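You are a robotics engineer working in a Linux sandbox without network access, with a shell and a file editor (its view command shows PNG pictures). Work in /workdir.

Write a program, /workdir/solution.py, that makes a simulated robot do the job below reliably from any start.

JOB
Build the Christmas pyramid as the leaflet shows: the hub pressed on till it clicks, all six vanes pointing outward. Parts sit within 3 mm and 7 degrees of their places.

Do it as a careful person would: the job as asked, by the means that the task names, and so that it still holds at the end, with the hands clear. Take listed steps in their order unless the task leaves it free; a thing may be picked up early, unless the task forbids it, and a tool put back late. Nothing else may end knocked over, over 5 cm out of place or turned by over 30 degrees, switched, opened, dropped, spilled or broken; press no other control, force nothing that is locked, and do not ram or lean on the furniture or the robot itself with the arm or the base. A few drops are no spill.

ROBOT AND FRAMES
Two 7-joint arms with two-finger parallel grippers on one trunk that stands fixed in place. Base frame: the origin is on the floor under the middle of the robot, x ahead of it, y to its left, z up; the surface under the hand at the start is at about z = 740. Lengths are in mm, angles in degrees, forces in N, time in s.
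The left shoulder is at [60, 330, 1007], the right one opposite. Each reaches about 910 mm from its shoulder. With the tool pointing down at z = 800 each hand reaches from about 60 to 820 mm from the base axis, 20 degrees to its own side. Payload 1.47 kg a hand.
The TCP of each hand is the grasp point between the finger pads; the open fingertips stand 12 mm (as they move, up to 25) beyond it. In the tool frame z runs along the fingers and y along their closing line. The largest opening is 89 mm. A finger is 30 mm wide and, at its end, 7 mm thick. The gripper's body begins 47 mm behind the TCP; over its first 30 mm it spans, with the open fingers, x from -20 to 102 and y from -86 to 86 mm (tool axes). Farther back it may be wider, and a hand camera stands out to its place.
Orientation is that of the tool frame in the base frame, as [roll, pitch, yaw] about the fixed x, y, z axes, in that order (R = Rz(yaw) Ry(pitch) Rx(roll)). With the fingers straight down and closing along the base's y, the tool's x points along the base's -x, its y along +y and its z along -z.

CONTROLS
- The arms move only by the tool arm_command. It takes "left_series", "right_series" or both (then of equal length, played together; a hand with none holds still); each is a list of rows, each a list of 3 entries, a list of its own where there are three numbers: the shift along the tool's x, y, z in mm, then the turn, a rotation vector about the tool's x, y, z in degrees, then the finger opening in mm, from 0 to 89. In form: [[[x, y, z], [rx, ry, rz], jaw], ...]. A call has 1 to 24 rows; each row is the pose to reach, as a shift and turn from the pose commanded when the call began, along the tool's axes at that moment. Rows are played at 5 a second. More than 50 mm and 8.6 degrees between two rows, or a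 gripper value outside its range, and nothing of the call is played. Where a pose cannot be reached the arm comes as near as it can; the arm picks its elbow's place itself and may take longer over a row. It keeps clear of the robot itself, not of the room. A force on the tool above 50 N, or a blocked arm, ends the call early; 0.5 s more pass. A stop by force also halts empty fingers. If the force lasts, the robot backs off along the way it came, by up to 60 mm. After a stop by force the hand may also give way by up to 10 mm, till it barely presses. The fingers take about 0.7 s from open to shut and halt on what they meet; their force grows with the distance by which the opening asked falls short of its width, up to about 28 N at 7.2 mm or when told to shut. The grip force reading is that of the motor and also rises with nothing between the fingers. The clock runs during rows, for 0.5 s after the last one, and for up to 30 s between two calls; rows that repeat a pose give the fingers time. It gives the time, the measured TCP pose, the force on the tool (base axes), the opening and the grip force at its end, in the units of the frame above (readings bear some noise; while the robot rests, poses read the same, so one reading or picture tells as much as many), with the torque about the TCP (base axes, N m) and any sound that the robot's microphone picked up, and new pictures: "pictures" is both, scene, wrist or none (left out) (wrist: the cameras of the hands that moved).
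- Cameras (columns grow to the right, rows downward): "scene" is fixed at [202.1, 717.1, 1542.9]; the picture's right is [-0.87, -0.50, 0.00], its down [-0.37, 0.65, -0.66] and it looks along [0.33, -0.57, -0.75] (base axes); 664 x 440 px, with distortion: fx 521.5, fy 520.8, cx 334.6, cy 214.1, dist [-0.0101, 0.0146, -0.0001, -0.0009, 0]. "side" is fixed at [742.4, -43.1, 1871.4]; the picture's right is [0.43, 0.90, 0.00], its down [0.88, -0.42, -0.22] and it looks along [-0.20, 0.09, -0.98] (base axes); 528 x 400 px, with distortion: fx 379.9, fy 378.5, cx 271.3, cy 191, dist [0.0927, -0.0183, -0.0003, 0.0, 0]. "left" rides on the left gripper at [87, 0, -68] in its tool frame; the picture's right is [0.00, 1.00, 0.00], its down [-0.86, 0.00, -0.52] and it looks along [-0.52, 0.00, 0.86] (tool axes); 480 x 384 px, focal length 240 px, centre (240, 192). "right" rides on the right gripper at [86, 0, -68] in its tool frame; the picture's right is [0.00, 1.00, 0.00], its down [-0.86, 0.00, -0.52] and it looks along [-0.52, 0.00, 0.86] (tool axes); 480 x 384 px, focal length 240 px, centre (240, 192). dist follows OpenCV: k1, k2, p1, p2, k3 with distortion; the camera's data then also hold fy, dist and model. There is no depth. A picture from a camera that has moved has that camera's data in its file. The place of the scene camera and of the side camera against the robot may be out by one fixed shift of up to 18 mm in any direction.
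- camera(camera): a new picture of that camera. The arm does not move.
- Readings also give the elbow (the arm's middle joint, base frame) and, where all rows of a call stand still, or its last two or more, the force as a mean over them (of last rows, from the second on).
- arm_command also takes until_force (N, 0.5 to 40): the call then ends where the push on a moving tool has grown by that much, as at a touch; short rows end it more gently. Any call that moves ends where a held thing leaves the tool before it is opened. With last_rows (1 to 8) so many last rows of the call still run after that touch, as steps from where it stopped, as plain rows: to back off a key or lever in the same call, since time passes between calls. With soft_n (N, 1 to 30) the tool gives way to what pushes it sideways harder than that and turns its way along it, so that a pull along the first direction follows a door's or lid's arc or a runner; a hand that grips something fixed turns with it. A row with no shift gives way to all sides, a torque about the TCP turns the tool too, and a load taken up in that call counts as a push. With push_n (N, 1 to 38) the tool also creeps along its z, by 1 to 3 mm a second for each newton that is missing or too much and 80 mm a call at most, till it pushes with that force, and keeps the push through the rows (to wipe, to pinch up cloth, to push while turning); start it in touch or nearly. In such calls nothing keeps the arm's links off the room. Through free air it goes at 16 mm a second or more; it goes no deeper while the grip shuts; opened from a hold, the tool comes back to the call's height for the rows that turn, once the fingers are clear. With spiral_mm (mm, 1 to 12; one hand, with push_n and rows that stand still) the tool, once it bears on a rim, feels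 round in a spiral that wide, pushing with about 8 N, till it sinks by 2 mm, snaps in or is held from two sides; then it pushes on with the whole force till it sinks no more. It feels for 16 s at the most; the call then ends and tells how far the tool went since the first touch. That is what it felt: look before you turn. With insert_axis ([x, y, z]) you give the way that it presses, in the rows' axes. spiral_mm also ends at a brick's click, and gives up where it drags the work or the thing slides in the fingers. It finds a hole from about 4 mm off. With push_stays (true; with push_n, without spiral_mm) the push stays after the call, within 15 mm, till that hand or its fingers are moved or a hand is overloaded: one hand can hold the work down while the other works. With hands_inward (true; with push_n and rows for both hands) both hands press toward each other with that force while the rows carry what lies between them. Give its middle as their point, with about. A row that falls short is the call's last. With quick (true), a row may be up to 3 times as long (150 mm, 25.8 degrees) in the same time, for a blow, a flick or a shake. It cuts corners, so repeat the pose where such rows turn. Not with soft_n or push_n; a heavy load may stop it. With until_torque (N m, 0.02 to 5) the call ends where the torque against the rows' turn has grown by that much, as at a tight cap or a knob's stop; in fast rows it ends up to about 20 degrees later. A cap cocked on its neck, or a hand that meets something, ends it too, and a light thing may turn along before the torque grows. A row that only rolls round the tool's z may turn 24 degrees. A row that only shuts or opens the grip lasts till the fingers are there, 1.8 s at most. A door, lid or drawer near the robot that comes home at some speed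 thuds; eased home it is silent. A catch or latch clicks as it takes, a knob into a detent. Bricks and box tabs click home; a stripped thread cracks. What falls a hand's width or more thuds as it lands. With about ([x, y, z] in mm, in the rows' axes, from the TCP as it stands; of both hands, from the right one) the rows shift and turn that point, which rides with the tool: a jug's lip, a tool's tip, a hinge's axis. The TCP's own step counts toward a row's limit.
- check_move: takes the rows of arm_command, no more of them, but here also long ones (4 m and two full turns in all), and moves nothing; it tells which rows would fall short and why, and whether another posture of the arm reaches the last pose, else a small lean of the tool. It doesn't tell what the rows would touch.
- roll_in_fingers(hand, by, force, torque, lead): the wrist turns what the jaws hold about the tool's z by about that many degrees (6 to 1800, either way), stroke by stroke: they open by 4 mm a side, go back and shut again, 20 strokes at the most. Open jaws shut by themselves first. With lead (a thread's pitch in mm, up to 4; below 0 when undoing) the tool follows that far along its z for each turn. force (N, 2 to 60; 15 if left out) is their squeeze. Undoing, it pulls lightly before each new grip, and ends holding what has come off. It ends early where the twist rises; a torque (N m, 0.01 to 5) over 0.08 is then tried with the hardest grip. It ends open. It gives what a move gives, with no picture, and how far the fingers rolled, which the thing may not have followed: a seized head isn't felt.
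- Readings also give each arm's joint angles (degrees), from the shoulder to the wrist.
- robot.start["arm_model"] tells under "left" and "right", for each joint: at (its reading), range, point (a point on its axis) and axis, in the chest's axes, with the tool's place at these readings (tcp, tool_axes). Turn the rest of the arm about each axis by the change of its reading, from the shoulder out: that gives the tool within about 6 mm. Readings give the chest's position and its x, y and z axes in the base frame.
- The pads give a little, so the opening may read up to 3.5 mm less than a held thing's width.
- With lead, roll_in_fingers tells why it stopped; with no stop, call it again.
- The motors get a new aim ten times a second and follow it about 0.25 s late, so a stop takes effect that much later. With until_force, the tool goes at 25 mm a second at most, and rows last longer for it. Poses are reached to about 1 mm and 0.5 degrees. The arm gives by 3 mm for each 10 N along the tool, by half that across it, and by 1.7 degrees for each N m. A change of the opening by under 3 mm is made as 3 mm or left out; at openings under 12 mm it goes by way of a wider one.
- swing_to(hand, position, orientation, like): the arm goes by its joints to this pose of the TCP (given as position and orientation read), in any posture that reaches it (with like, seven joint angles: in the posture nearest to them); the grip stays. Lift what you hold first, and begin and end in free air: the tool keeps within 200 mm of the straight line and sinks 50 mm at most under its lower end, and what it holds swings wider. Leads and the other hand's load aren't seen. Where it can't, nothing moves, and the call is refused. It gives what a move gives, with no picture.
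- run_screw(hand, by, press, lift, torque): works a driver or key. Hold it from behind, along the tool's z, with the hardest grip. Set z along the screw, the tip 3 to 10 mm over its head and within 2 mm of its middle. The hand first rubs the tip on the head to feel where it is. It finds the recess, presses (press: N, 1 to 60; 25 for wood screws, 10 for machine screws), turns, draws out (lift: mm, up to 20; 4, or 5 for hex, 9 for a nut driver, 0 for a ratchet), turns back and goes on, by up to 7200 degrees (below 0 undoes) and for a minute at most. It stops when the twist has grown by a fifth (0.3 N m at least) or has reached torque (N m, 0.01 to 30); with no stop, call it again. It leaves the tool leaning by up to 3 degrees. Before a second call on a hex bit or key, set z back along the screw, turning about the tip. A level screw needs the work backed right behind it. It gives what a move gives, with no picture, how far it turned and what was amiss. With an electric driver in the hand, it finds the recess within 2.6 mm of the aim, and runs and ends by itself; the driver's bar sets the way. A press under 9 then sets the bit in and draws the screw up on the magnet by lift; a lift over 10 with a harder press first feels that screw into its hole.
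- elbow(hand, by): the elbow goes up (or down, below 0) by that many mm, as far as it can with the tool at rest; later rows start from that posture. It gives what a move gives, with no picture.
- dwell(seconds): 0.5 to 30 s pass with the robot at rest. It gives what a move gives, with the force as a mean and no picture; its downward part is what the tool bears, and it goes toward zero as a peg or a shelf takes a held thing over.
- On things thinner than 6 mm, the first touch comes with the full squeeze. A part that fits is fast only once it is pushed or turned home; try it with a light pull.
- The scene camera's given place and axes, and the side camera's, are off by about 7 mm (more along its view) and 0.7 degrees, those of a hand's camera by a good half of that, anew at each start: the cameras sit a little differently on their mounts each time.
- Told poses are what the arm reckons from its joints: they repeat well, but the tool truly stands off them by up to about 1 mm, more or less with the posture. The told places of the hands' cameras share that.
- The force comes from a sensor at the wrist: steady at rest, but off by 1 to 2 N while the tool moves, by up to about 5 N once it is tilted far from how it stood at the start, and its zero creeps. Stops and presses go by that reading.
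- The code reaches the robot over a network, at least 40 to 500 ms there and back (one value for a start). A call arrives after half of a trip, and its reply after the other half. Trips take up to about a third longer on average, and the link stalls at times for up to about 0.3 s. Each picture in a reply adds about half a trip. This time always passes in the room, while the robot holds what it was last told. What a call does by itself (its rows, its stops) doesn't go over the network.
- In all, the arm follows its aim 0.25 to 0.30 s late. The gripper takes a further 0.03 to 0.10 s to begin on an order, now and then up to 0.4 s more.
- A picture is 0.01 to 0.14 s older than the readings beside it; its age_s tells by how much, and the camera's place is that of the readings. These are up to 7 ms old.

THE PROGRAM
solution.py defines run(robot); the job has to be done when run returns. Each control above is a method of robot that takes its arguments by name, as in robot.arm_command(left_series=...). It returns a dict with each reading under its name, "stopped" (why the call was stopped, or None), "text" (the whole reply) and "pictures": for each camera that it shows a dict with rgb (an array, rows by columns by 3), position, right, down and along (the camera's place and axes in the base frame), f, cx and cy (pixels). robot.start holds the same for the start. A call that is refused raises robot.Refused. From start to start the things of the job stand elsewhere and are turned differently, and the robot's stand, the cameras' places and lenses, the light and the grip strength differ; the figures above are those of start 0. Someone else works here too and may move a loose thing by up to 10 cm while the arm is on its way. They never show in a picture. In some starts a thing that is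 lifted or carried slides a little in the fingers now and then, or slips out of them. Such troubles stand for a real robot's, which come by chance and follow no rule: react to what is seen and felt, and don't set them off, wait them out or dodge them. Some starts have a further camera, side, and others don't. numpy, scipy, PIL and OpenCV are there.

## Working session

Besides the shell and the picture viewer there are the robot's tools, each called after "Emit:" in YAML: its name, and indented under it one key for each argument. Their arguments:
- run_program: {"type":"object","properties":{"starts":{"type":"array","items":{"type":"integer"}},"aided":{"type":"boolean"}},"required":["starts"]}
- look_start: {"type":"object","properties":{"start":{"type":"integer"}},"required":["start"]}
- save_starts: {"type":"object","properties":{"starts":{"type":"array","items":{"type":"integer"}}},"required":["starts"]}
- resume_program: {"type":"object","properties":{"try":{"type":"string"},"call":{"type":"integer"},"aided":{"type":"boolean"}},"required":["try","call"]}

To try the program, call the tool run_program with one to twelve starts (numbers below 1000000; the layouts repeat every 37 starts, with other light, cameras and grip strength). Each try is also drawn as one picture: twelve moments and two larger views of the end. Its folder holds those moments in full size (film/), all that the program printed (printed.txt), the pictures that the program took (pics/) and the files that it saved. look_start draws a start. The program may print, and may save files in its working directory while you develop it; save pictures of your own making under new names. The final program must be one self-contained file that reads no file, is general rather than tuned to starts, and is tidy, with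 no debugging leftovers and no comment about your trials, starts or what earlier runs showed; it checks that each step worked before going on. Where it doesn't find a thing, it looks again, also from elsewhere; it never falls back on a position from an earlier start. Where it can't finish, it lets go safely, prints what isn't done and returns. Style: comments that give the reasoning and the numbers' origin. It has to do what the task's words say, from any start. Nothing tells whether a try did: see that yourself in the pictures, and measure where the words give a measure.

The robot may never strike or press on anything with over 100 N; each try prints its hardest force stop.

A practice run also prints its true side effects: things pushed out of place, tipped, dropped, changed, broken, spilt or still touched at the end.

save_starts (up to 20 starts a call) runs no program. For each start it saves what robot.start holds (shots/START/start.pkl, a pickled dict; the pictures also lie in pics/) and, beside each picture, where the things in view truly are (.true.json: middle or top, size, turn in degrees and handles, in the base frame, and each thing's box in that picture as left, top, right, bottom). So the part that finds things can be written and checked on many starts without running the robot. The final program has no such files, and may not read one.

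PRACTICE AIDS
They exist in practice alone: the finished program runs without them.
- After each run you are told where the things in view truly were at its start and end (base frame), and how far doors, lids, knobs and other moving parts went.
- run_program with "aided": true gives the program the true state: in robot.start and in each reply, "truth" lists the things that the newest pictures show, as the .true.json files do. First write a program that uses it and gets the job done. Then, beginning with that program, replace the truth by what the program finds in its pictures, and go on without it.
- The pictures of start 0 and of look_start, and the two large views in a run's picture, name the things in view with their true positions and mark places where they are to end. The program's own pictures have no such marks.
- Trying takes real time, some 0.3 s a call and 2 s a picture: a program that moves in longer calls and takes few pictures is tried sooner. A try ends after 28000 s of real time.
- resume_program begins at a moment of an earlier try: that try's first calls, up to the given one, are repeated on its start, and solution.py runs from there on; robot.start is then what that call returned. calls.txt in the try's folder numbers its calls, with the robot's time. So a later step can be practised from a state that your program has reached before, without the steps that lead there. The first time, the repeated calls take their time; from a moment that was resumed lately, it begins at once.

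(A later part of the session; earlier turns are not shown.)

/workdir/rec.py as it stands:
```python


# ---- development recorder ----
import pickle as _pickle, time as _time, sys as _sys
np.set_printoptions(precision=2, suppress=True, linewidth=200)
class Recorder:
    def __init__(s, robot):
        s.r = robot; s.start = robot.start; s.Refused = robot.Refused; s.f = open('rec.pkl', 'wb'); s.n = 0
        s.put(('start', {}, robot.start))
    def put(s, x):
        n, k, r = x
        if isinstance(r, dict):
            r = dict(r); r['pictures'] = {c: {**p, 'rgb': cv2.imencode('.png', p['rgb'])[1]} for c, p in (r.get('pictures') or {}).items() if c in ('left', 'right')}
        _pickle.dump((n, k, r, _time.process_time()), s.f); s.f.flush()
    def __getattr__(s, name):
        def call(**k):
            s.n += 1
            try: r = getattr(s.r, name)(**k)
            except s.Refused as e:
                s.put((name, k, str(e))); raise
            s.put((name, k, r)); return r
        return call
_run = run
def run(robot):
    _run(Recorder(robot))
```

```bash
cd /workdir; ls; ls src; wc -l src/*.py; cat mk.sh; cat src/p0_head.py src/p1_geometry.py
```

```text
__pycache__
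_all.py
cal.py
cal2.py
calib.pkl
calib2.pkl
calib3.pkl
data.py
dev.py
fake.py
fing.py
kin0.py
lib0.py
mk.sh
mont.py
pics
rec.py
rect.py
rp.py
runs
shots
solution.py
src
start0
t1.py
t2.py
t3.py
t4.py
tr.py
tune.py
v
worlds
x_survey.py
p0_head.py
p1_geometry.py
p2_models.py
p3_vision.py
p3b_search.py
p4_arm.py
p5_motion.py
p6_stock.py
   19 src/p0_head.py
  189 src/p1_geometry.py
  122 src/p2_models.py
  284 src/p3_vision.py
  242 src/p3b_search.py
  204 src/p4_arm.py
  222 src/p5_motion.py
  202 src/p6_stock.py
 1484 total
#!/bin/bash
# usage: mk.sh [extra.py ...]  -> solution.py with the recorder
cd /workdir; cat src/p*.py "$@" rec.py > solution.py; python -m py_compile solution.py
"""Builds the Christmas pyramid in the leaflet's order with two arms.

Every part has a small model of convex pieces. The same models serve to find the parts in the
hand cameras' pictures, to measure their poses by their edges, and to keep the arms clear of them.
A part is measured, gripped, measured again in the fingers together with the hole that it goes
into (the free hand looks from the side), lowered by feel, and then checked where it sits.

Lengths are in mm, angles in degrees, forces in N. A pose is a 4 x 4 matrix.
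"""
import heapq
import itertools
from functools import cached_property, lru_cache

import cv2
import numpy as np
from scipy import ndimage
from scipy.spatial import ConvexHull, cKDTree
from scipy.spatial.transform import Rotation


# ---------------------------------------------------------------------------------------------
# Poses
# ---------------------------------------------------------------------------------------------

X, Y, Z = np.eye(3)
TABLE = 740.0  # height of the table top, from the task


def unit(v):
    v = np.asarray(v, float)
    return v / np.maximum(np.linalg.norm(v, axis=-1, keepdims=True), 1e-12)


def norm(v):
    return np.linalg.norm(v, axis=-1)


def heading(degrees):
    return np.array([np.cos(np.radians(degrees)), np.sin(np.radians(degrees)), 0.0])


def azimuth(v):
    return np.degrees(np.arctan2(v[1], v[0]))


def pose(place=(0, 0, 0), axes=None):
    out = np.eye(4)
    out[:3, 3] = place
    if axes is not None:
        out[:3, :3] = axes
    return out


def turn(vector, about=(0, 0, 0)):
    """The pose that turns by a rotation vector (degrees) about a point."""
    axes = cv2.Rodrigues(np.radians(np.asarray(vector, float)))[0]
    return pose(about - axes @ about, axes)


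def turn_onto(a, b, about=(0, 0, 0)):
    """The least turn that brings direction a onto direction b."""
    cross = np.cross(unit(a), unit(b))
    return turn(unit(cross) * np.degrees(np.arctan2(norm(cross), unit(a) @ unit(b))), about)


def frame(place, y, z):
    """The pose with the given z axis, and its y axis as near to the given one as can be."""
    z = unit(z)
    x = unit(np.cross(y, z))
    return pose(place, np.c_[x, np.cross(z, x), z])


def inv(p):
    return pose(-p[:3, :3].T @ p[:3, 3], p[:3, :3].T)


def apply(p, points):
    return np.asarray(points, float) @ p[:3, :3].T + p[:3, 3]


def rotvec(axes):
    return np.degrees(Rotation.from_matrix(axes[..., :3, :3]).as_rotvec())


def angle(a, b):
    return np.degrees(np.arccos(np.clip(unit(a) @ unit(b), -1, 1)))


def apart(a, b):
    """Distance and angle between two poses."""
    return norm(a[:3, 3] - b[:3, 3]), norm(rotvec(a[:3, :3].T @ b[:3, :3]))


def between(a, b, share):
    out = a @ turn(share * rotvec(a[:3, :3].T @ b[:3, :3]))
    out[:3, 3] = a[:3, 3] + share * (b[:3, 3] - a[:3, 3])
    return out


# ---------------------------------------------------------------------------------------------
# Shapes
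# ---------------------------------------------------------------------------------------------

WOOD, BROWN, RED, GREEN, WHITE, BRASS, BLACK, STEEL, CLOTH, HOLE = range(10)


class Shape:
    """Convex pieces, each given as (corners, colour), and the outlines of holes in flat faces."""

    def __init__(self, pieces, holes=()):
        self.corners = [np.asarray(corners, float) for corners, _ in pieces]
        self.colours = np.array([colour for _, colour in pieces])
        self.points = np.vstack(self.corners)
        self.middle = (self.points.min(0) + self.points.max(0)) / 2
        self.radius = norm(self.points - self.middle).max()
        self.hulls = [ConvexHull(corners) for corners in self.corners]
        planes, edges, self.first_plane = [], [], []
        for k, hull in enumerate(self.hulls):
            faces, face_of = np.unique(hull.equations.round(5), axis=0, return_inverse=True)
            first = sum(map(len, planes))
            self.first_plane.append(first)
            planes.append(faces)
            face_of = face_of.ravel()
            one, corner = np.nonzero(face_of[:, None] < face_of[hull.neighbors])
            ends = [hull.points[hull.simplices[one, (corner + i) % 3]] for i in (1, 2)]
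            edges.append((*ends, first + face_of[one], first + face_of[hull.neighbors[one, corner]],
                          np.full(len(one), k)))
        self.planes = np.vstack(planes)
        self.edge_a, self.edge_b, self.face_a, self.face_b, self.piece = map(np.concatenate, zip(*edges))
        self.centres = np.array([corners.mean(0) for corners in self.corners])
        self.holes = list(holes)

    @cached_property
    def skin(self):
        """Points on the surface, close enough that no finger fits between them."""
        spacing = 6.0 if self.radius > 120 else 2.5
        found = [self.points]
        for hull in self.hulls:
            for a, b, c in hull.points[hull.simplices]:
                n = int(max(norm(b - a), norm(c - a), norm(c - b)) / spacing * 1.5) + 1
                u, v = np.nonzero(np.tri(n + 1, dtype=bool)[::-1])
                found.append(a + np.outer(u / n, b - a) + np.outer(v / n, c - a))
        found = np.vstack(found)
        return found[np.unique(np.round(found / spacing), axis=0, return_index=True)[1]]

    def gaps(self, points):
        """Distance of each point from each piece: below 0 inside, never too large outside."""
        return np.maximum.reduceat(points @ self.planes[:, :3].T + self.planes[:, 3], self.first_plane, 1)

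    def entries(self, eye, points):
        """Where each ray enters each piece (0 at the eye, 1 at its point); infinite if it misses."""
        rate = (points - eye) @ self.planes[:, :3].T
        rate[np.abs(rate) < 1e-9] = 1e-9
        at = -(self.planes[:, :3] @ eye + self.planes[:, 3]) / rate
        enter = np.maximum.reduceat(np.where(rate < 0, at, -np.inf), self.first_plane, 1)
        leave = np.minimum.reduceat(np.where(rate > 0, at, np.inf), self.first_plane, 1)
        return np.where((enter < leave) & (leave > 0), enter, np.inf)


def ring(radius, z, centre=(0, 0), sides=16):
    turns = np.linspace(0, 2 * np.pi, sides, endpoint=False)
    return np.c_[centre[0] + radius * np.cos(turns), centre[1] + radius * np.sin(turns), np.full(sides, z)]


def lathe(*profile, centre=(0, 0)):
    """Corners of a turned piece from its (radius, height) profile."""
    sides = 40 if max(r for r, _ in profile) > 15 else 20
    return np.vstack([ring(r, z, centre, sides) for r, z in profile])


def box(xs, ys, zs):
    return np.array(list(itertools.product(xs, ys, zs)), float)


def slab(half_x, half_y, rounding, zs):
    """Corners of a plate with rounded corners."""
    arc = ring(rounding, 0, sides=20)
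    arc = turn(9 * Z)[:3, :3].dot(arc.T).T / np.cos(np.radians(9))
    outline = arc + np.sign(arc) * [half_x - rounding, half_y - rounding, 0]
    return np.vstack([outline + z * Z for z in zs])


def slot(place, yaw, half_x, half_y):
    corners = np.array([[1, 1, 0], [-1, 1, 0], [-1, -1, 0], [1, -1, 0]]) * [half_x, half_y, 0]
    return apply(pose(place) @ turn(yaw * Z), corners)



class Thing:
    """A thing on the table, where it is believed to be, and the views that showed it there."""

    def __init__(self, kind, at, views=()):
        self.kind, self.shape, self.at = kind, SHAPES[kind], at
        self.views = list(views)
        self.seat = None  # set once it is built in
        self.close = False  # whether it has been measured from close by

    @property
    def middle(self):
        return apply(self.at, self.shape.middle)

    @property
    def tilt(self):
        return angle(self.at[:3, 2], Z)

    def pieces(self):
        return [apply(self.at, corners) for corners in self.shape.corners]
```

```bash
cd /workdir; cat src/p2_models.py
```

```text
# The kit, as measured in close-ups of the hand cameras. Each part's origin is the middle of its
# lowest face, and its z points up as it sits in the finished pyramid.
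BASE_TOP, POST_X = 24.0, 74.0
CUPS = [(x * 64.2, y * 64.2) for x in (1, -1) for y in (1, -1)]
PLATTER_TOP, FIR_CIRCLE = 35.0, 33.0
HUB_TOP, SLOT_CIRCLE = 23.8, 23.6
BOARD_TOP = 20.0
BLADE = pose((0, 0, 28.0)) @ turn(35 * X)  # the blade's plane, in the vane


def blade_corners():
    edge = [(4.0, 6.0)] + [(70 + 8 * np.sin(a), 8.9 + 8 * np.cos(a)) for a in np.radians([-9, 15, 40, 65, 90])]
    return apply(BLADE, [(x, side * y, z) for x, y in edge for side in (1, -1) for z in (1.2, -1.2)])


SHAPES = {
    'base': Shape([(slab(95, 90, 12, (1.8, BASE_TOP)), BROWN)]
                  + [(lathe((16.8, BASE_TOP), (16.8, BASE_TOP + 2.8), centre=c), BRASS) for c in CUPS]
                  + [(lathe((9.8, BASE_TOP), (9.8, 40), centre=c), BRASS) for c in CUPS],
                  [ring(r, BASE_TOP, (x, 0)) for x, r in ((0, 3.2), (POST_X, 6.3), (-POST_X, 6.3))]),
    'spindle': Shape([(lathe((2, 0), (3, 1), (3, 22)), STEEL),
                      (lathe((49, 22), (49, PLATTER_TOP)), WHITE),
                      (lathe((6.5, PLATTER_TOP), (5, 45)), WOOD),
                      (lathe((5, 45), (5, 82)), WOOD),
                      (lathe((5, 82), (7.9, 90), (7.9, 117), (4.2, 123)), WOOD),
                      (lathe((3, 123), (3, 185), (2, 186)), STEEL)],
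                     [ring(4.3, PLATTER_TOP, FIR_CIRCLE * heading(a)) for a in (0, 120, 240)]),
    'fir': Shape([(lathe((3, 0), (4.2, 1.3), (4.2, 10)), WOOD),
                  (lathe((11.4, 10), (11.4, 18), (7, 26)), GREEN),
                  (lathe((10.3, 26), (10.3, 34), (6.2, 42)), GREEN),
                  (lathe((8, 42), (0.8, 60)), GREEN)]),
    'post': Shape([(lathe((4.6, 0), (5.9, 1.5), (5.9, 16)), WOOD),
                   (lathe((10.5, 16), (10.5, 32), (7.5, 37)), WOOD),
                   (lathe((7.5, 37), (8.5, 44), (8.5, 112), (7.5, 119)), WOOD),
                   (lathe((7.5, 119), (10.5, 124), (10.5, 140)), WOOD),
                   (lathe((4.2, 140), (4.2, 152.5), (3, 154)), WOOD)]),
    'bar': Shape([(slab(90, 14, 7.8, (0, 16)), RED)],
                 [ring(r, z, (x, 0))[::way] for x, r in ((0, 3.7), (POST_X, 4.7), (-POST_X, 4.7))
                  for z, way in ((16, 1), (0, -1))]),
    'candle': Shape([(lathe((5.8, 0), (6.9, 1.2), (6.9, 62), (2, 68)), RED)]),
    'hub': Shape([(lathe((31.9, 0), (31.9, HUB_TOP)), WOOD),
                  (lathe((7.3, HUB_TOP), (7.3, 39.7), (2.3, 45.5)), RED)],
                 [slot(SLOT_CIRCLE * heading(a) + HUB_TOP * Z, a, 4.6, 3.1) for a in range(0, 360, 60)]),
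    'vane': Shape([(np.vstack([box((-4.4, 4.4), (-2.9, 2.9), (1.5, 48)), box((-3.6, 3.6), (-2.1, 2.1), (0,))]), WOOD),
                   (blade_corners(), WOOD)]),
    'light board': Shape([(box((-140, 140), (-90, 90), (0, BOARD_TOP)), WOOD)]),
    'dark board': Shape([(box((-135, 135), (-100, 100), (0, BOARD_TOP)), BROWN)]),
    # An A3 sheet that leans back by 30 degrees, and the foot behind it.
    'leaflet': Shape([(np.vstack([box((0, 5), (-210, 210), (0, 7)), box((148, 153), (-210, 210), (265,))]), WHITE),
                      (box((0, 190), (-210, 210), (0, 3)), WHITE)]),
}
# Where the light board holds the posts, and the dark board the vanes, with the depths of those holes.
POST_HOLES, POST_HOLE_DEPTH = [(5, 0), (5, -60)], 15.0
SLABS = ('base', 'light board', 'dark board', 'leaflet')


# The gripper, from the task's figures and from pictures that the hands took of their fingers.
def fingertip(opening):
    """How far the fingertips stand beyond the TCP: each finger swings on links 54 mm long."""
    return -29.3 + np.sqrt(54.4 ** 2 - (opening / 2 - 9.1) ** 2)


def finger_pieces(opening):
    """One finger's rubber pad, the plate under the pad, and the bracket behind that."""
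    tip, y = fingertip(opening), opening * 0.5014 + 0.05
    return [apply(pose((0, y, tip - short - half_z)) @ turn(-90 * X), slab(half_x, half_z, rounding, ys))
            for half_x, half_z, rounding, short, ys in ((14.6, 18.5, 2.4, 1.4, (0, 2)),
                                                        (16.2, 19.0, 4.5, 0.0, (2, 6.85)),
                                                        (8.1, 16.0, 4.0, 9.5, (6, 13.8)))]


def both_sides(pieces):
    return [corners * [1, side, 1] for side in (1, -1) for corners in pieces]


@lru_cache(maxsize=None)
def pads(opening):
    return Shape([(corners, BLACK) for corners in both_sides(finger_pieces(opening))])


def link_pieces(opening):
    """One finger's knuckle with its inner link, and the two legs of its outer link."""
    tip, y = fingertip(opening), opening / 2
    knuckle = box((-14.5, 14.5), (y + 2, y + 19), (tip - 53, tip - 38))
    elbow = box((-7.5, 7.5), (y + 28, min(y + 53, 62 + 0.55 * y)), (tip - 80, tip - 63))
    return [np.vstack([knuckle, box((-14.5, 14.5), (13, 27), (-75,))]),
            np.vstack([knuckle * [0.52, 1, 1], elbow]),
            np.vstack([elbow, box((-7.5, 7.5), (35,), (-100, -80))])]


@lru_cache(maxsize=None)
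def links(opening):
    return Shape([(corners, BLACK) for corners in both_sides(link_pieces(opening))])


# The gripper's housing and flange, the box on its back, the camera's strut, and the camera.
HOUSING = Shape([(np.vstack([box((-20, 20), (-46, 46), (-45,)), box((-28, 28), (-51, 51), (-90,)),
                             box((-38, 38), (-42, 42), (-150, -190))]), WHITE),
                 (box((-58, -25), (-15, 15), (-121, -80)), BLACK),
                 (np.vstack([box((35,), (-6, 6), (-127, -113)), box((86,), (-6, 6), (-95, -82))]), BLACK),
                 (apply(pose((93, 0, -81)) @ turn(-31 * Y), box((-15, 15), (-15, 15), (-15, 15))), BLACK)])




@lru_cache(maxsize=None)
def half_hand(opening):
    """The housing and one finger: the gripper is alike on both sides of its middle plane."""
    return Shape([(corners, BLACK) for corners in (*finger_pieces(opening), *link_pieces(opening), *HOUSING.corners)])


@lru_cache(maxsize=None)
def hand_corners(opening):
    """The gripper's corners, and how much farther than the fingertips each is to keep off."""
    corners = np.vstack(both_sides([half_hand(opening).points]))
    return corners, 4 * ramp(fingertip(opening) - corners[:, 2], 25, 60)


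@lru_cache(maxsize=None)
def ball(radius):
    return Shape([(np.vstack([ring(radius * np.cos(a), radius * np.sin(a), sides=8) for a in (-1.2, -0.4, 0.4, 1.2)]), WHITE)])
```

```bash
cd /workdir; cat src/p3_vision.py
```

```text
# ---------------------------------------------------------------------------------------------
# Pictures
# ---------------------------------------------------------------------------------------------

def ramp(value, zero, one):
    return np.clip((value - zero) / (one - zero), 0, 1)


def sample(image, uv, border=cv2.BORDER_REPLICATE):
    """The image between its pixels. A pixel's middle is at its index plus a half."""
    flat = (uv.reshape(-1, uv.shape[-2], 2) - 0.5).astype(np.float32)
    out = cv2.remap(image, flat, None, cv2.INTER_LINEAR, borderMode=border)
    return out.reshape(uv.shape[:-1] + image.shape[2:])


class View:
    """One picture, its camera's pose, and the grippers that may hide things in it."""

    def __init__(self, picture, tool, mount, screens, cloth):
        self.rgb = cv2.GaussianBlur(picture['rgb'].astype(np.float32), (0, 0), 0.6)
        self.size = np.array(self.rgb.shape[1::-1])
        self.f, self.centre = picture['f'], np.array([picture['cx'], picture['cy']])
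        self.tool, self.mount, self.screens, self.cloth = tool, mount, screens, cloth
        self.maps = {}

    @property
    def camera(self):
        return self.tool @ self.mount.at

    @property
    def eye(self):
        return self.camera[:3, 3]

    def project(self, points):
        camera = self.camera
        local = (points - camera[:3, 3]) @ camera[:3, :3]
        depth = np.maximum(local[..., 2], 5.0)
        return local[..., :2] / depth[..., None] * self.f + self.centre, depth

    def rays(self, uv):
        flat = (np.asarray(uv, float) - self.centre) / self.f
        return np.concatenate([flat, np.ones_like(flat[..., :1])], -1) @ self.camera[:3, :3].T

    def at_height(self, uv, z):
        rays = self.rays(uv)
        return self.eye + rays * (z - self.eye[2]) / np.minimum(rays[..., 2:], -1e-3)

    def shows(self, uv, border=4):
        return ((uv > border) & (uv < self.size - border)).all(-1)

    def may_show(self, shape, at):
        """Whether any of the ball round a shape lies within the picture's half diagonal of 52 degrees."""
        local = apply(inv(self.camera) @ at, shape.middle)
        return angle(local, Z) < 52 + np.degrees(np.arcsin(min(shape.radius / norm(local), 1)))

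    def colour(self, which):
        if which not in self.maps:
            self.maps[which] = colour_map(self.rgb, self.cloth, which)
        return self.maps[which]

    def mask(self, pieces, grow=0):
        """Which pixels the convex pieces cover, each given by its corners in the base frame."""
        covered = np.zeros(self.size[::-1], np.uint8)
        for corners in pieces:
            uv, depth = self.project(corners)
            if depth.max() > 10:
                cv2.fillConvexPoly(covered, cv2.convexHull((uv * 4 - 2).astype(np.int32)), 1, shift=2)
        return cv2.dilate(covered, np.ones((2 * grow + 1,) * 2, np.uint8)) > 0

    @cached_property
    def screened(self):
        """Which pixels the robot hides. The gripper's own housing fills the last 22 rows."""
        out = self.mask([apply(at, corners) for shape, at in self.screens for corners in shape.corners], 3)
        out[-22:] = True
        return out


def hidden(eye, points, screens):
    """Which of the points lie behind one of the (shape, pose) screens."""
    out = np.zeros(len(points), bool)
    if not len(points):
        return out
    rays = points - eye
    for shape, at in screens:
        to_middle = apply(at, shape.middle) - eye
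        along = np.clip(rays @ to_middle / (rays ** 2).sum(1), 0, 1)
        near = ~out & (norm(rays * along[:, None] - to_middle) < shape.radius)
        if near.any():
            back = inv(at)
            out[near] = (shape.entries(apply(back, eye), apply(back, points[near])) < 1).any(1)
    return out


def outline(view, shape, at, screens, spacing):
    """Samples of the shape's visible outline and hole rims, about `spacing` pixels apart.

    Gives their places on the shape, their outward normals in the picture, the colour inside of
    each, and the share of a full step that each stands for.
    """
    eye = apply(inv(at), view.eye)
    front = shape.planes[:, :3] @ eye + shape.planes[:, 3] > 0
    rim = front[shape.face_a] != front[shape.face_b]
    a, b, piece = shape.edge_a[rim], shape.edge_b[rim], shape.piece[rim]
    inner, colour = shape.centres[piece], shape.colours[piece]
    for hole in shape.holes:
        middle = hole.mean(0)
        if unit(np.cross(hole[0] - middle, hole[1] - middle)) @ unit(eye - middle) > 0.25:
            a, b = np.vstack([a, hole]), np.vstack([b, np.roll(hole, 1, 0)])
            inner = np.vstack([inner, np.tile(middle, (len(hole), 1))])
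            colour = np.r_[colour, np.full(len(hole), HOLE)]
            piece = np.r_[piece, np.full(len(hole), -1)]
    # A hole's rim is short but sharp, and it is what the parts go into, so it gets more samples.
    steps = norm(view.project(apply(at, a))[0] - view.project(apply(at, b))[0]) / spacing
    steps = np.minimum(steps * np.where(colour == HOLE, 2.5, 1), 200)
    count = np.ceil(steps).astype(int)
    edge = np.repeat(np.arange(len(a)), count)
    share = (np.arange(len(edge)) - np.repeat(np.cumsum(count) - count, count) + 0.5) / count[edge]
    points = a[edge] + share[:, None] * (b - a)[edge]
    outward = unit(np.cross(a - eye, b - eye))
    outward = (outward * np.sign(((a - inner) * outward).sum(1))[:, None])[edge]
    colour, piece, weight = colour[edge], piece[edge], steps[edge] / count[edge]
    uv, depth = view.project(apply(at, points))
    pixel = outward * (depth / view.f)[:, None]
    # No edge shows where a piece is hidden by another, or passes before one of its own colour.
    entries = shape.entries(eye, points + 0.7 * pixel)
    entries[piece[:, None] == np.arange(entries.shape[1])] = np.inf
    alike = shape.colours == colour[:, None]
    seen = view.shows(uv) & (depth > 20) & ~((entries < 0.995) | (alike & np.isfinite(entries))).any(1)
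    for side in (3, -2):
        seen[seen] = ~hidden(view.eye, apply(at, (points + side * pixel)[seen]), screens)
    normal = unit(outward @ at[:3, :3].T @ view.camera[:3, :2])
    return points[seen], normal[seen], colour[seen], weight[seen]


def find_edges(view, uv, normal, colour, reach):
    """Looks along each normal for steps of colour that fit the part; gives the best three."""
    offsets = np.arange(-reach - 2, reach + 2.01, 0.5)
    line = uv[:, None] + offsets[:, None] * normal[:, None]
    across = (normal[:, ::-1] * [1, -1])[:, None] * np.where(colour == HOLE, 0.5, 1.0)[:, None, None]
    rgb = sum(sample(view.rgb, line + side * across) for side in (-1, 0, 1)) / 3
    step = rgb[:, 2:] - rgb[:, :-2]
    size = norm(step)[:, 2:-2]
    level = norm(rgb)[:, 4:-4] + 40
    match = np.zeros(line.shape[:2])
    for which in np.unique(colour):
        if which not in (HOLE, STEEL):
            match[colour == which] = sample(view.colour(which), line[colour == which]) / 255
    inside, outside = match[:, :-8], match[:, 8:]
    fits = (0.1 + 0.9 * inside) * (1 - 0.6 * outside)
    brighter = step.sum(2)[:, 3:-3] > 0
    fits[colour == HOLE] = brighter[colour == HOLE]
    fits[colour == BLACK] *= brighter[colour == BLACK]
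    fits[colour == STEEL] = 0.6
    before, here, after = size[:, :-2], size[:, 1:-1], size[:, 2:]
    contrast = here / level
    worth = fits * ramp(contrast, 0.015, 0.07) * (1 + contrast) * ((here >= before) & (here > after))
    peak = offsets[4:-4] + 0.25 * (before - after) / np.minimum(before - 2 * here + after, -1e-6)
    best = np.argsort(-worth, 1)[:, :3]
    return np.take_along_axis(peak, best, 1), np.take_along_axis(worth, best, 1)


class Body:
    """A shape whose pose is to be measured, with how far off its guessed pose may be.

    `doubt` is along and about the body's own axes (mm, degrees), the turns about `pivot`.
    """

    def __init__(self, shape, at, doubt, pivot=None):
        self.shape, self.at = shape, at.copy()
        self.pivot = shape.middle if pivot is None else np.asarray(pivot, float)
        self.guess, self.doubt = at.copy(), np.asarray(doubt, float)
        self.support, self.length, self.spread = 0.0, 0.0, self.doubt

    def strayed(self):
        move = inv(self.guess) @ self.at
        return np.r_[apply(move, self.pivot) - self.pivot, rotvec(move)]

    def nudge(self, step):
        self.at = self.at @ pose(step[:3]) @ turn(step[3:], self.pivot)

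    def shape_in(self, view):
        return self.shape

    def unsure(self, point):
        """The largest standard error of a point of the body."""
        lever = np.c_[np.eye(3), np.radians(np.cross(np.eye(3), point - self.pivot)).T]
        return np.sqrt(np.linalg.eigvalsh(lever @ self.covariance @ lever.T)[-1])


def fit(views, bodies, screens=(), reaches=(8, 5, 3, 2), slack=0.05, spacing=4.0, mounts=()):
    """Moves the bodies till their outlines lie on the edges in the views.

    Each round looks for edges within a shorter reach (pixels) and solves a robust least squares
    problem. Every view after the first may shift by about `slack` mm, since two arms, or two
    postures of one, do not reckon quite alike. Leaves in each body the share of its outline that
    lies on edges (support), that outline's length in pixels, and its pose's covariance.
    `mounts` are bodies that stand for the hand cameras, if their places are to be measured too.
    """
    free = [*bodies, *mounts]
    first_shift = 6 * len(free)
    doubt = np.concatenate([body.doubt for body in free] + [np.repeat(np.r_[0.01, np.broadcast_to(slack, len(views))[1:]], 3)])
    shifts = np.zeros((len(views), 3))
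    for reach in reaches:
        found = []
        for (v, view), (k, body) in itertools.product(enumerate(views), enumerate(bodies)):
            moved = pose(shifts[v])
            at = moved @ body.at
            if not body.shape_in(view) or not view.may_show(body.shape, at):
                continue
            others = [(other.shape, moved @ other.at) for other in bodies if other is not body and other.shape_in(view)]
            points, normal, colour, weight = outline(view, body.shape_in(view), at, [*view.screens, *screens, *others], spacing)
            if not len(points):
                continue
            uv, depth = view.project(apply(at, points))
            # Pixels along the normal for each mm that the point moves, in the camera's axes.
            pull = np.c_[normal * view.f, -(normal * (uv - view.centre)).sum(1)] / depth[:, None]
            local = pull @ view.camera[:3, :3].T @ at[:3, :3]
            row = np.zeros((len(points), len(doubt)))
            row[:, 6 * k:6 * k + 6] = np.c_[local, np.radians(np.cross(points - body.pivot, local))]
            row[:, first_shift + 3 * v:first_shift + 3 * v + 3] = pull @ view.camera[:3, :3].T
            if view.mount in mounts:
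                m = 6 * free.index(view.mount)
                row[:, m:m + 6] = -np.c_[pull, np.radians(np.cross(apply(inv(view.camera) @ at, points), pull))]
            found.append((row, *find_edges(view, uv, normal, colour, reach), weight, np.full(len(points), k)))
        if not found:
            for body in bodies:
                body.support, body.length, body.covariance = 0.0, 0.0, np.diag(body.doubt ** 2)
            return bodies
        row, place, worth, weight, owner = map(np.concatenate, zip(*found))
        strayed = np.concatenate([body.strayed() for body in free] + [shifts.ravel()])
        step, every = np.zeros(len(doubt)), np.arange(len(row))
        for width in reach * np.array([0.8, 0.55, 0.4, 0.3, 0.25]):
            miss = place - (row @ step)[:, None]
            trust = worth / (1 + (miss / width) ** 2) ** 2
            best = trust.argmax(1)
            # Neighbouring samples err alike, so each counts as if it were good to 0.7 px only.
            weighted = row.T * (weight * np.minimum(trust[every, best], 1) / 0.7 ** 2)
            information = weighted @ row + np.diag(doubt ** -2.0)
            step = np.linalg.solve(information, weighted @ place[every, best] - strayed / doubt ** 2)
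        for k, body in enumerate(free):
            body.nudge(step[6 * k:6 * k + 6])
        shifts += step[first_shift:].reshape(-1, 3)
    on_edge = (ramp(worth, 0.08, 0.3) * ramp(np.abs(place - (row @ step)[:, None]), 1.4, 0.7)).max(1)
    covariance = np.linalg.inv(information)
    for k, body in enumerate(free):
        mine = weight * (owner == k)
        body.length = mine.sum() * spacing
        body.support = (mine * on_edge).sum() / max(mine.sum(), 1e-6)
        body.covariance = covariance[6 * k:6 * k + 6, 6 * k:6 * k + 6]
    return bodies


def cloth_colour(rgb):
    """The colour of the green table in a picture, or None where too little of it shows."""
    r, g, b = np.moveaxis(rgb[::3, ::3].astype(float) + 1, 2, 0)
    green = (g > 1.12 * r) & (g < 1.9 * r) & (g > 1.02 * b) & (g > 70)
    if green.mean() < 0.03:
        return None
    lit = green & (g >= np.percentile(g[green], 40))
    return np.array([np.median(channel[lit]) for channel in (r, g, b)])


def colour_map(rgb, cloth, which):
    """How well each pixel fits one of the kit's colours, from 0 to 255.

    Colours are taken as logarithmic ratios to the table's, which removes a camera's cast and gain.
    The bounds lie halfway between the ranges that the kit's colours take in light and in shade.
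    """
    r, light, b = np.moveaxis(np.log((rgb + 6) / (cloth + 6).astype(np.float32)), 2, 0)
    red, blue = r - light, b - light
    darkwood = ramp(blue + 1.15 * red, .40, .47)
    factors = {
        WOOD: lambda: (ramp(red, .14, .24), 1 - darkwood, ramp(blue, .04, -.01), ramp(blue, -.44, -.34), ramp(light, -.85, -.6)),
        BROWN: lambda: (ramp(red, .3, .42), ramp(red + .8 * blue, .72, .62), ramp(blue, -.42, -.32),
                        np.maximum(darkwood, ramp(light, -.6, -.8))),
        RED: lambda: (ramp(red + .8 * blue, .6, .8),),
        GREEN: lambda: (ramp(red, -.12, -.28),),
        WHITE: lambda: (ramp(red, .12, .18), ramp(red, .42, .35), ramp(blue, -.02, .03), ramp(blue, .23, .18), ramp(light, -.6, -.3)),
        BRASS: lambda: (ramp(blue, -.26, -.42), ramp(red, .1, .2)),
        BLACK: lambda: (ramp(light, -.7, -1.0), ramp(red, .0, .12)),
        CLOTH: lambda: (ramp(np.abs(red), .14, .07), ramp(np.abs(blue), .14, .07)),
    }
    return (255 * np.prod(factors[which](), 0)).astype(np.uint8)
```

```bash
cd /workdir; cat src/p3b_search.py
```

```text
# ---------------------------------------------------------------------------------------------
# Finding things
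# ---------------------------------------------------------------------------------------------

# The colour by which each part is sought, and the turns about its own z that leave it the same.
MAIN_COLOUR = {'spindle': WHITE, 'hub': WOOD, 'bar': RED, 'post': WOOD, 'candle': RED, 'fir': GREEN, 'vane': WOOD}
PERIOD = {'base': 180, 'spindle': 120, 'hub': 60, 'bar': 180, 'post': 0, 'candle': 0, 'fir': 0, 'vane': 360}


def screens_of(things, *without):
    return [(thing.shape, thing.at) for thing in things if thing not in without]


def evidence(view, colour, things=()):
    """+1 where the colour shows, -1 where it doesn't, 0 where something known accounts for the pixel."""
    known = [piece for thing in things for piece, own in zip(thing.pieces(), thing.shape.colours)
             if thing.kind not in SLABS or own in (colour, WHITE, BRASS)]
    out = view.colour(colour) / np.float32(127.5) - 1
    out[view.screened | view.mask(known, 3)] = 0
    return out


def from_above(views, maps, grid):
    """The mean of the views' maps at a level grid of points, drawn toward 0 where few views tell."""
    total, weight = np.zeros((2, *grid.shape[:2]), np.float32)
    for view, image in zip(views, maps):
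        uv, depth = view.project(grid)
        seen = sample(image, uv, cv2.BORDER_CONSTANT) * (depth > 50)
        total += seen
        weight += np.abs(seen)
    return total / (weight + 0.7)


def level_grid(bounds, step, z):
    (x0, y0), (x1, y1) = bounds
    return np.stack(np.broadcast_arrays(*np.ix_(np.arange(x0, x1, step), np.arange(y0, y1, step)), z), -1)


def find_table(views):
    """The corners (near right, far left) of the green table top, as far as the views show it."""
    grid = level_grid(((100, -1000), (1500, 1000)), 8, TABLE)
    green = from_above(views, [evidence(view, CLOTH) for view in views], grid) > 0.3
    green = grid[ndimage.binary_opening(green, np.ones((5, 5)))][:, :2]
    return np.array([green.min(0), green.max(0)]) if len(green) > 500 else None


def find_slab(kind, views, things, table):
    """Finds one of the large flat things: its colours within its outline, and not around it."""
    shape, step = SHAPES[kind], 4
    grid = level_grid(table + [[-20], [20]], step, TABLE + (5 if kind == 'leaflet' else BOARD_TOP))
    pieces = {colour: np.flatnonzero(shape.colours == colour)[-4:] for colour in set(shape.colours)}
    plans = {colour: from_above(views, [evidence(view, colour, things) for view in views], grid) for colour in pieces}
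    size = step * int(norm(shape.points[:, :2]).max() / step + 5)
    square = level_grid(((-size, -size), (size + 1, size + 1)), step, 0.0)
    kernels = {}
    for colour, chosen in pieces.items():
        gap = np.min([shape.gaps(square.reshape(-1, 3) + shape.centres[k, 2] * Z)[:, k] for k in chosen], 0)
        front = square[..., 0].ravel() < (40 if kind == 'leaflet' else np.inf)  # behind the leaflet all is white
        inside, around = front & (gap < 0), front & (gap > 3) & (gap < 16)
        kernels[colour] = (inside / inside.sum() - around / around.sum()).reshape(square.shape[:2]) / 2 / len(pieces)
    best = (0.35, None)
    for yaw in (range(-45, 46, 3) if kind == 'leaflet' else range(0, 180, 3)):
        spin = cv2.getRotationMatrix2D((size / step, size / step), yaw, 1)
        score = sum(cv2.filter2D(plans[colour], -1, cv2.warpAffine(kernel, spin, kernel.shape), borderType=cv2.BORDER_CONSTANT)
                    for colour, kernel in kernels.items())
        if score.max() > best[0]:
            best = (score.max(), pose((*grid.reshape(-1, 3)[score.argmax(), :2], TABLE)) @ turn(yaw * Z))
    if best[1] is None:
        return None
    # The base is nearly square, so only its edges and holes tell which way it is turned.
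    bodies = [fit(views, [Body(shape, best[1] @ turn(yaw * Z), (8, 8, 0.5, 0.1, 0.1, 3))], screens_of(things),
                  reaches=(10, 6, 3, 2), slack=0.5, spacing=6)[0] for yaw in ((0, 90) if kind == 'base' else (0,))]
    best = max(bodies, key=merit)
    return Thing(kind, flat_on_table(best.at), views) if merit(best) > 0.4 else None


def flat_on_table(at):
    return pose((*at[:2, 3], TABLE)) @ turn(azimuth(at[:3, 0]) * Z)


@lru_cache(maxsize=None)
def patches(kind):
    """Even samples of the part's surface in its main colour, with normals as long as their share of it."""
    shape, random = SHAPES[kind], np.random.default_rng(0)
    hulls = [hull for hull, colour in zip(shape.hulls, shape.colours) if colour == MAIN_COLOUR[kind]]
    corners = np.vstack([hull.points[hull.simplices] for hull in hulls])
    normals = np.vstack([hull.equations[:, :3] for hull in hulls])
    areas = norm(np.cross(corners[:, 1] - corners[:, 0], corners[:, 2] - corners[:, 0]))
    chosen = random.choice(len(areas), 3000, p=areas / areas.sum())
    points = (corners[chosen] * random.dirichlet((1, 1, 1), len(chosen))[..., None]).sum(1)
    outside = shape.gaps(points + 0.3 * normals[chosen]).min(1) > 0
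    points, normals = points[outside], normals[chosen][outside]
    keep, far = [0], np.inf
    while len(keep) < 110:
        far = np.minimum(far, norm(points - points[keep[-1]]) + 4 * norm(normals - normals[keep[-1]]))
        keep.append(far.argmax())
    return points[keep], normals[keep] * 4 / len(keep)


@lru_cache(maxsize=None)
def attitudes(kind):
    """Orientations to try for a part: upright ones, lying ones, and random ones for all the rest."""
    lying = [turn(-8 * Y) @ turn(way * 86 * X) for way in (1, -1)] if kind == 'vane' else [turn(90 * X)]
    yaws = [turn(yaw * Z) for yaw in range(0, 360, 8)]
    return (np.array(yaws[:1 if PERIOD[kind] < 180 else None])[:, :3, :3],
            np.array([yaw @ rest for yaw in yaws for rest in lying])[:, :3, :3],
            Rotation.random(2000 if kind == 'vane' else 200, random_state=0).as_matrix())


def cover(kind, axes, places, views, maps):
    """For many poses, how much of the part's colour the part would cover, less the rest that it would."""
    points, normals = patches(kind)
    turned = axes.transpose(0, 2, 1)
    world = points @ turned + places[:, None]
    score = 0
    for view, image in zip(views, maps):
        facing = np.maximum((unit(view.eye - world[:, 0])[:, None] @ axes)[:, 0] @ normals.T, 0)
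        score = score + (facing * sample(image, view.project(world)[0], cv2.BORDER_CONSTANT)).sum(1)
    sunk = TABLE - 3 - world[..., 2].min(1)
    return score / len(views) - 0.03 * np.maximum(sunk, 0)


def best_views(views, point, count):
    """The views that show a point largest, from directions that differ."""
    shown = []
    for view in views:
        uv, depth = view.project(point)
        if depth > 50 and view.shows(uv, 10) and not view.screened[int(uv[1]), int(uv[0])]:
            shown.append(view)
    chosen = []
    while shown and len(chosen) < count:
        chosen.append(min(shown, key=lambda view: norm(view.eye - point) * (
            1 + sum(ramp(angle(view.eye - point, other.eye - point), 30, 0) for other in chosen))))
        shown.remove(chosen[-1])
    return chosen


def guesses_at(kind, point, views, maps):
    """A few unlike poses in which the part would best cover the patch of its colour at a point.

    The best poses are shaken at random by ever less, and each keeps the best of its variants.
    """
    random, points = np.random.default_rng(0), patches(kind)[0]
    middle, found = points.mean(0), []
    length = np.linalg.svd(points - middle, full_matrices=False)[2][0]
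    anchors = middle + np.outer((-1, 0, 1), length) * np.std(points @ length)
    for axes, free, wanted in zip(attitudes(kind), (Z, Z, np.ones(3)), (1, 2, 4 if kind == 'vane' else 1)):
        axes, places = np.tile(axes, (3, 1, 1)), np.vstack([point - axes @ anchor for anchor in anchors])
        scores = cover(kind, axes, places, views, maps)
        for keep, size in ((25, 8), (15, 6), (10, 4), (6, 2.5), (5, 1.5)):
            order = np.argsort(-scores)[:keep * wanted]
            jitter = random.normal(size=(2, len(order), 16, 3)) * size * (np.arange(16) > 0)[:, None]
            centres = np.repeat(places[order] + axes[order] @ middle, 16, 0) + jitter[0].reshape(-1, 3)
            axes = Rotation.from_rotvec(jitter[1].reshape(-1, 3) * free, degrees=True).as_matrix() @ np.repeat(axes[order], 16, 0)
            places = centres - axes @ middle
            scores = cover(kind, axes, places, views, maps)
            order = scores.reshape(-1, 16).argmax(1) + 16 * np.arange(len(order))
            axes, places, scores = axes[order], places[order], scores[order]
        wanted += len(found)
        for k in np.argsort(-scores):
            at = pose(places[k], axes[k])
            if len(found) < wanted and all(differ(kind, at, other) > 7 for _, other in found):
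                found.append((scores[k], at))
    best = max(score for score, _ in found)
    return [at for score, at in found if score >= best - 0.5 * abs(best)]


def differ(kind, a, b):
    """How far the part's ends are apart in two poses, its likeness under turns left aside."""
    marks = {'vane': ((0, 0, 0), (0, 0, 48), (75, 0, 28))}.get(kind, np.outer((0, SHAPES[kind].points[:, 2].max()), Z))
    if kind == 'bar':
        marks = np.array([(90, 0, 8), (-90, 0, 8)])
        return min(norm(apply(a, marks) - apply(b, marks[::way])).max() for way in (1, -1))
    return norm(apply(a, marks) - apply(b, marks)).max()


def look_alikes(kind, at):
    """The poses that may be mistaken for this one: end over end, or turned by part of a period."""
    shape = SHAPES[kind]
    if kind == 'vane':
        return [at @ turn(180 * X, BLADE[:3, 3])]
    if kind in ('spindle', 'hub'):
        return [at @ turn(yaw * Z) for yaw in range(15, PERIOD[kind], 15)]
    return [at @ turn(90 * X, shape.middle)] if kind == 'bar' else [at @ turn(180 * X, shape.middle)]


def upright(at, about):
    return turn_onto(at[:3, 2], Z, apply(at, about)) @ at


def best_fit(kind, guesses, views, screens):
    """Fits each guess to the edges, then the best one's look-alikes, and returns the best body."""
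    shape = SHAPES[kind]

    def fitted(at, reaches):
        if kind == 'bar' and at[2, 2] < 0:
            at = at @ turn(180 * X, shape.middle)
        standing = angle(at[:3, 2], Z) < 7
        tilt = 1.0 if standing else 8
        body = Body(shape, upright(at, shape.middle) if standing else at, (4, 4, 4, tilt, tilt, 10 if PERIOD[kind] else 0.1))
        return fit(views, [body], screens, reaches, slack=0.4, spacing=3)[0]

    best = max((fitted(at, (6, 4, 2)) for at in guesses), key=merit)
    if best.support > 0.35:
        best = max((fitted(at, (5, 3, 2)) for at in [best.at, *look_alikes(kind, best.at)]), key=merit)
    return best


def merit(body):
    return body.support * body.length / (body.length + 30)


def find_parts(kind, count, views, things, bounds, top=TABLE + 60):
    """Finds up to `count` more parts of a kind within bounds, starting from patches of their colour."""
    found, colour = [], MAIN_COLOUR[kind]
    maps = {view: evidence(view, colour, things) for view in views}
    grids = np.array([level_grid(bounds, 4, z) for z in np.arange(TABLE + 6, top, 8)])
    grown = [cv2.dilate(image, np.ones((3, 3))) for image in maps.values()]
    solid = ramp(np.array([from_above(views, grown, grid) for grid in grids]), 0.2, 0.6)
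    size = {'spindle': 20, 'hub': 16}.get(kind, 7)
    peaks = ndimage.gaussian_filter(solid, (0.7, size / 4, size / 4), mode='constant')
    for _ in range(count + 8):
        if len(found) == count or peaks.max() < 0.1:
            break
        point = grids.reshape(-1, 3)[peaks.argmax()]
        peaks[norm(grids - point) < 2.5 * size] = 0
        near = best_views(views, point, 4)
        if not near:
            continue
        body = best_fit(kind, guesses_at(kind, point, near, [maps[view] for view in near]), near, screens_of(things + found))
        covered = cover(kind, body.at[None, :3, :3], body.at[None, :3, 3], near, [maps[view] for view in near])[0]
        TRACE.append((kind, point, body, covered, len(near)))
        if merit(body) > 0.55 and covered > 0.05:
            found.append(Thing(kind, body.at, near))
            for view, image in maps.items():
                image[view.mask(found[-1].pieces(), 2)] = 0
            nearby = norm(grids - found[-1].middle) < found[-1].shape.radius + 40
            peaks[nearby] *= found[-1].shape.gaps(apply(inv(body.at), grids[nearby] * (1, 1, 0) + point * Z)).min(1) > 12
    return found

TRACE = []
```

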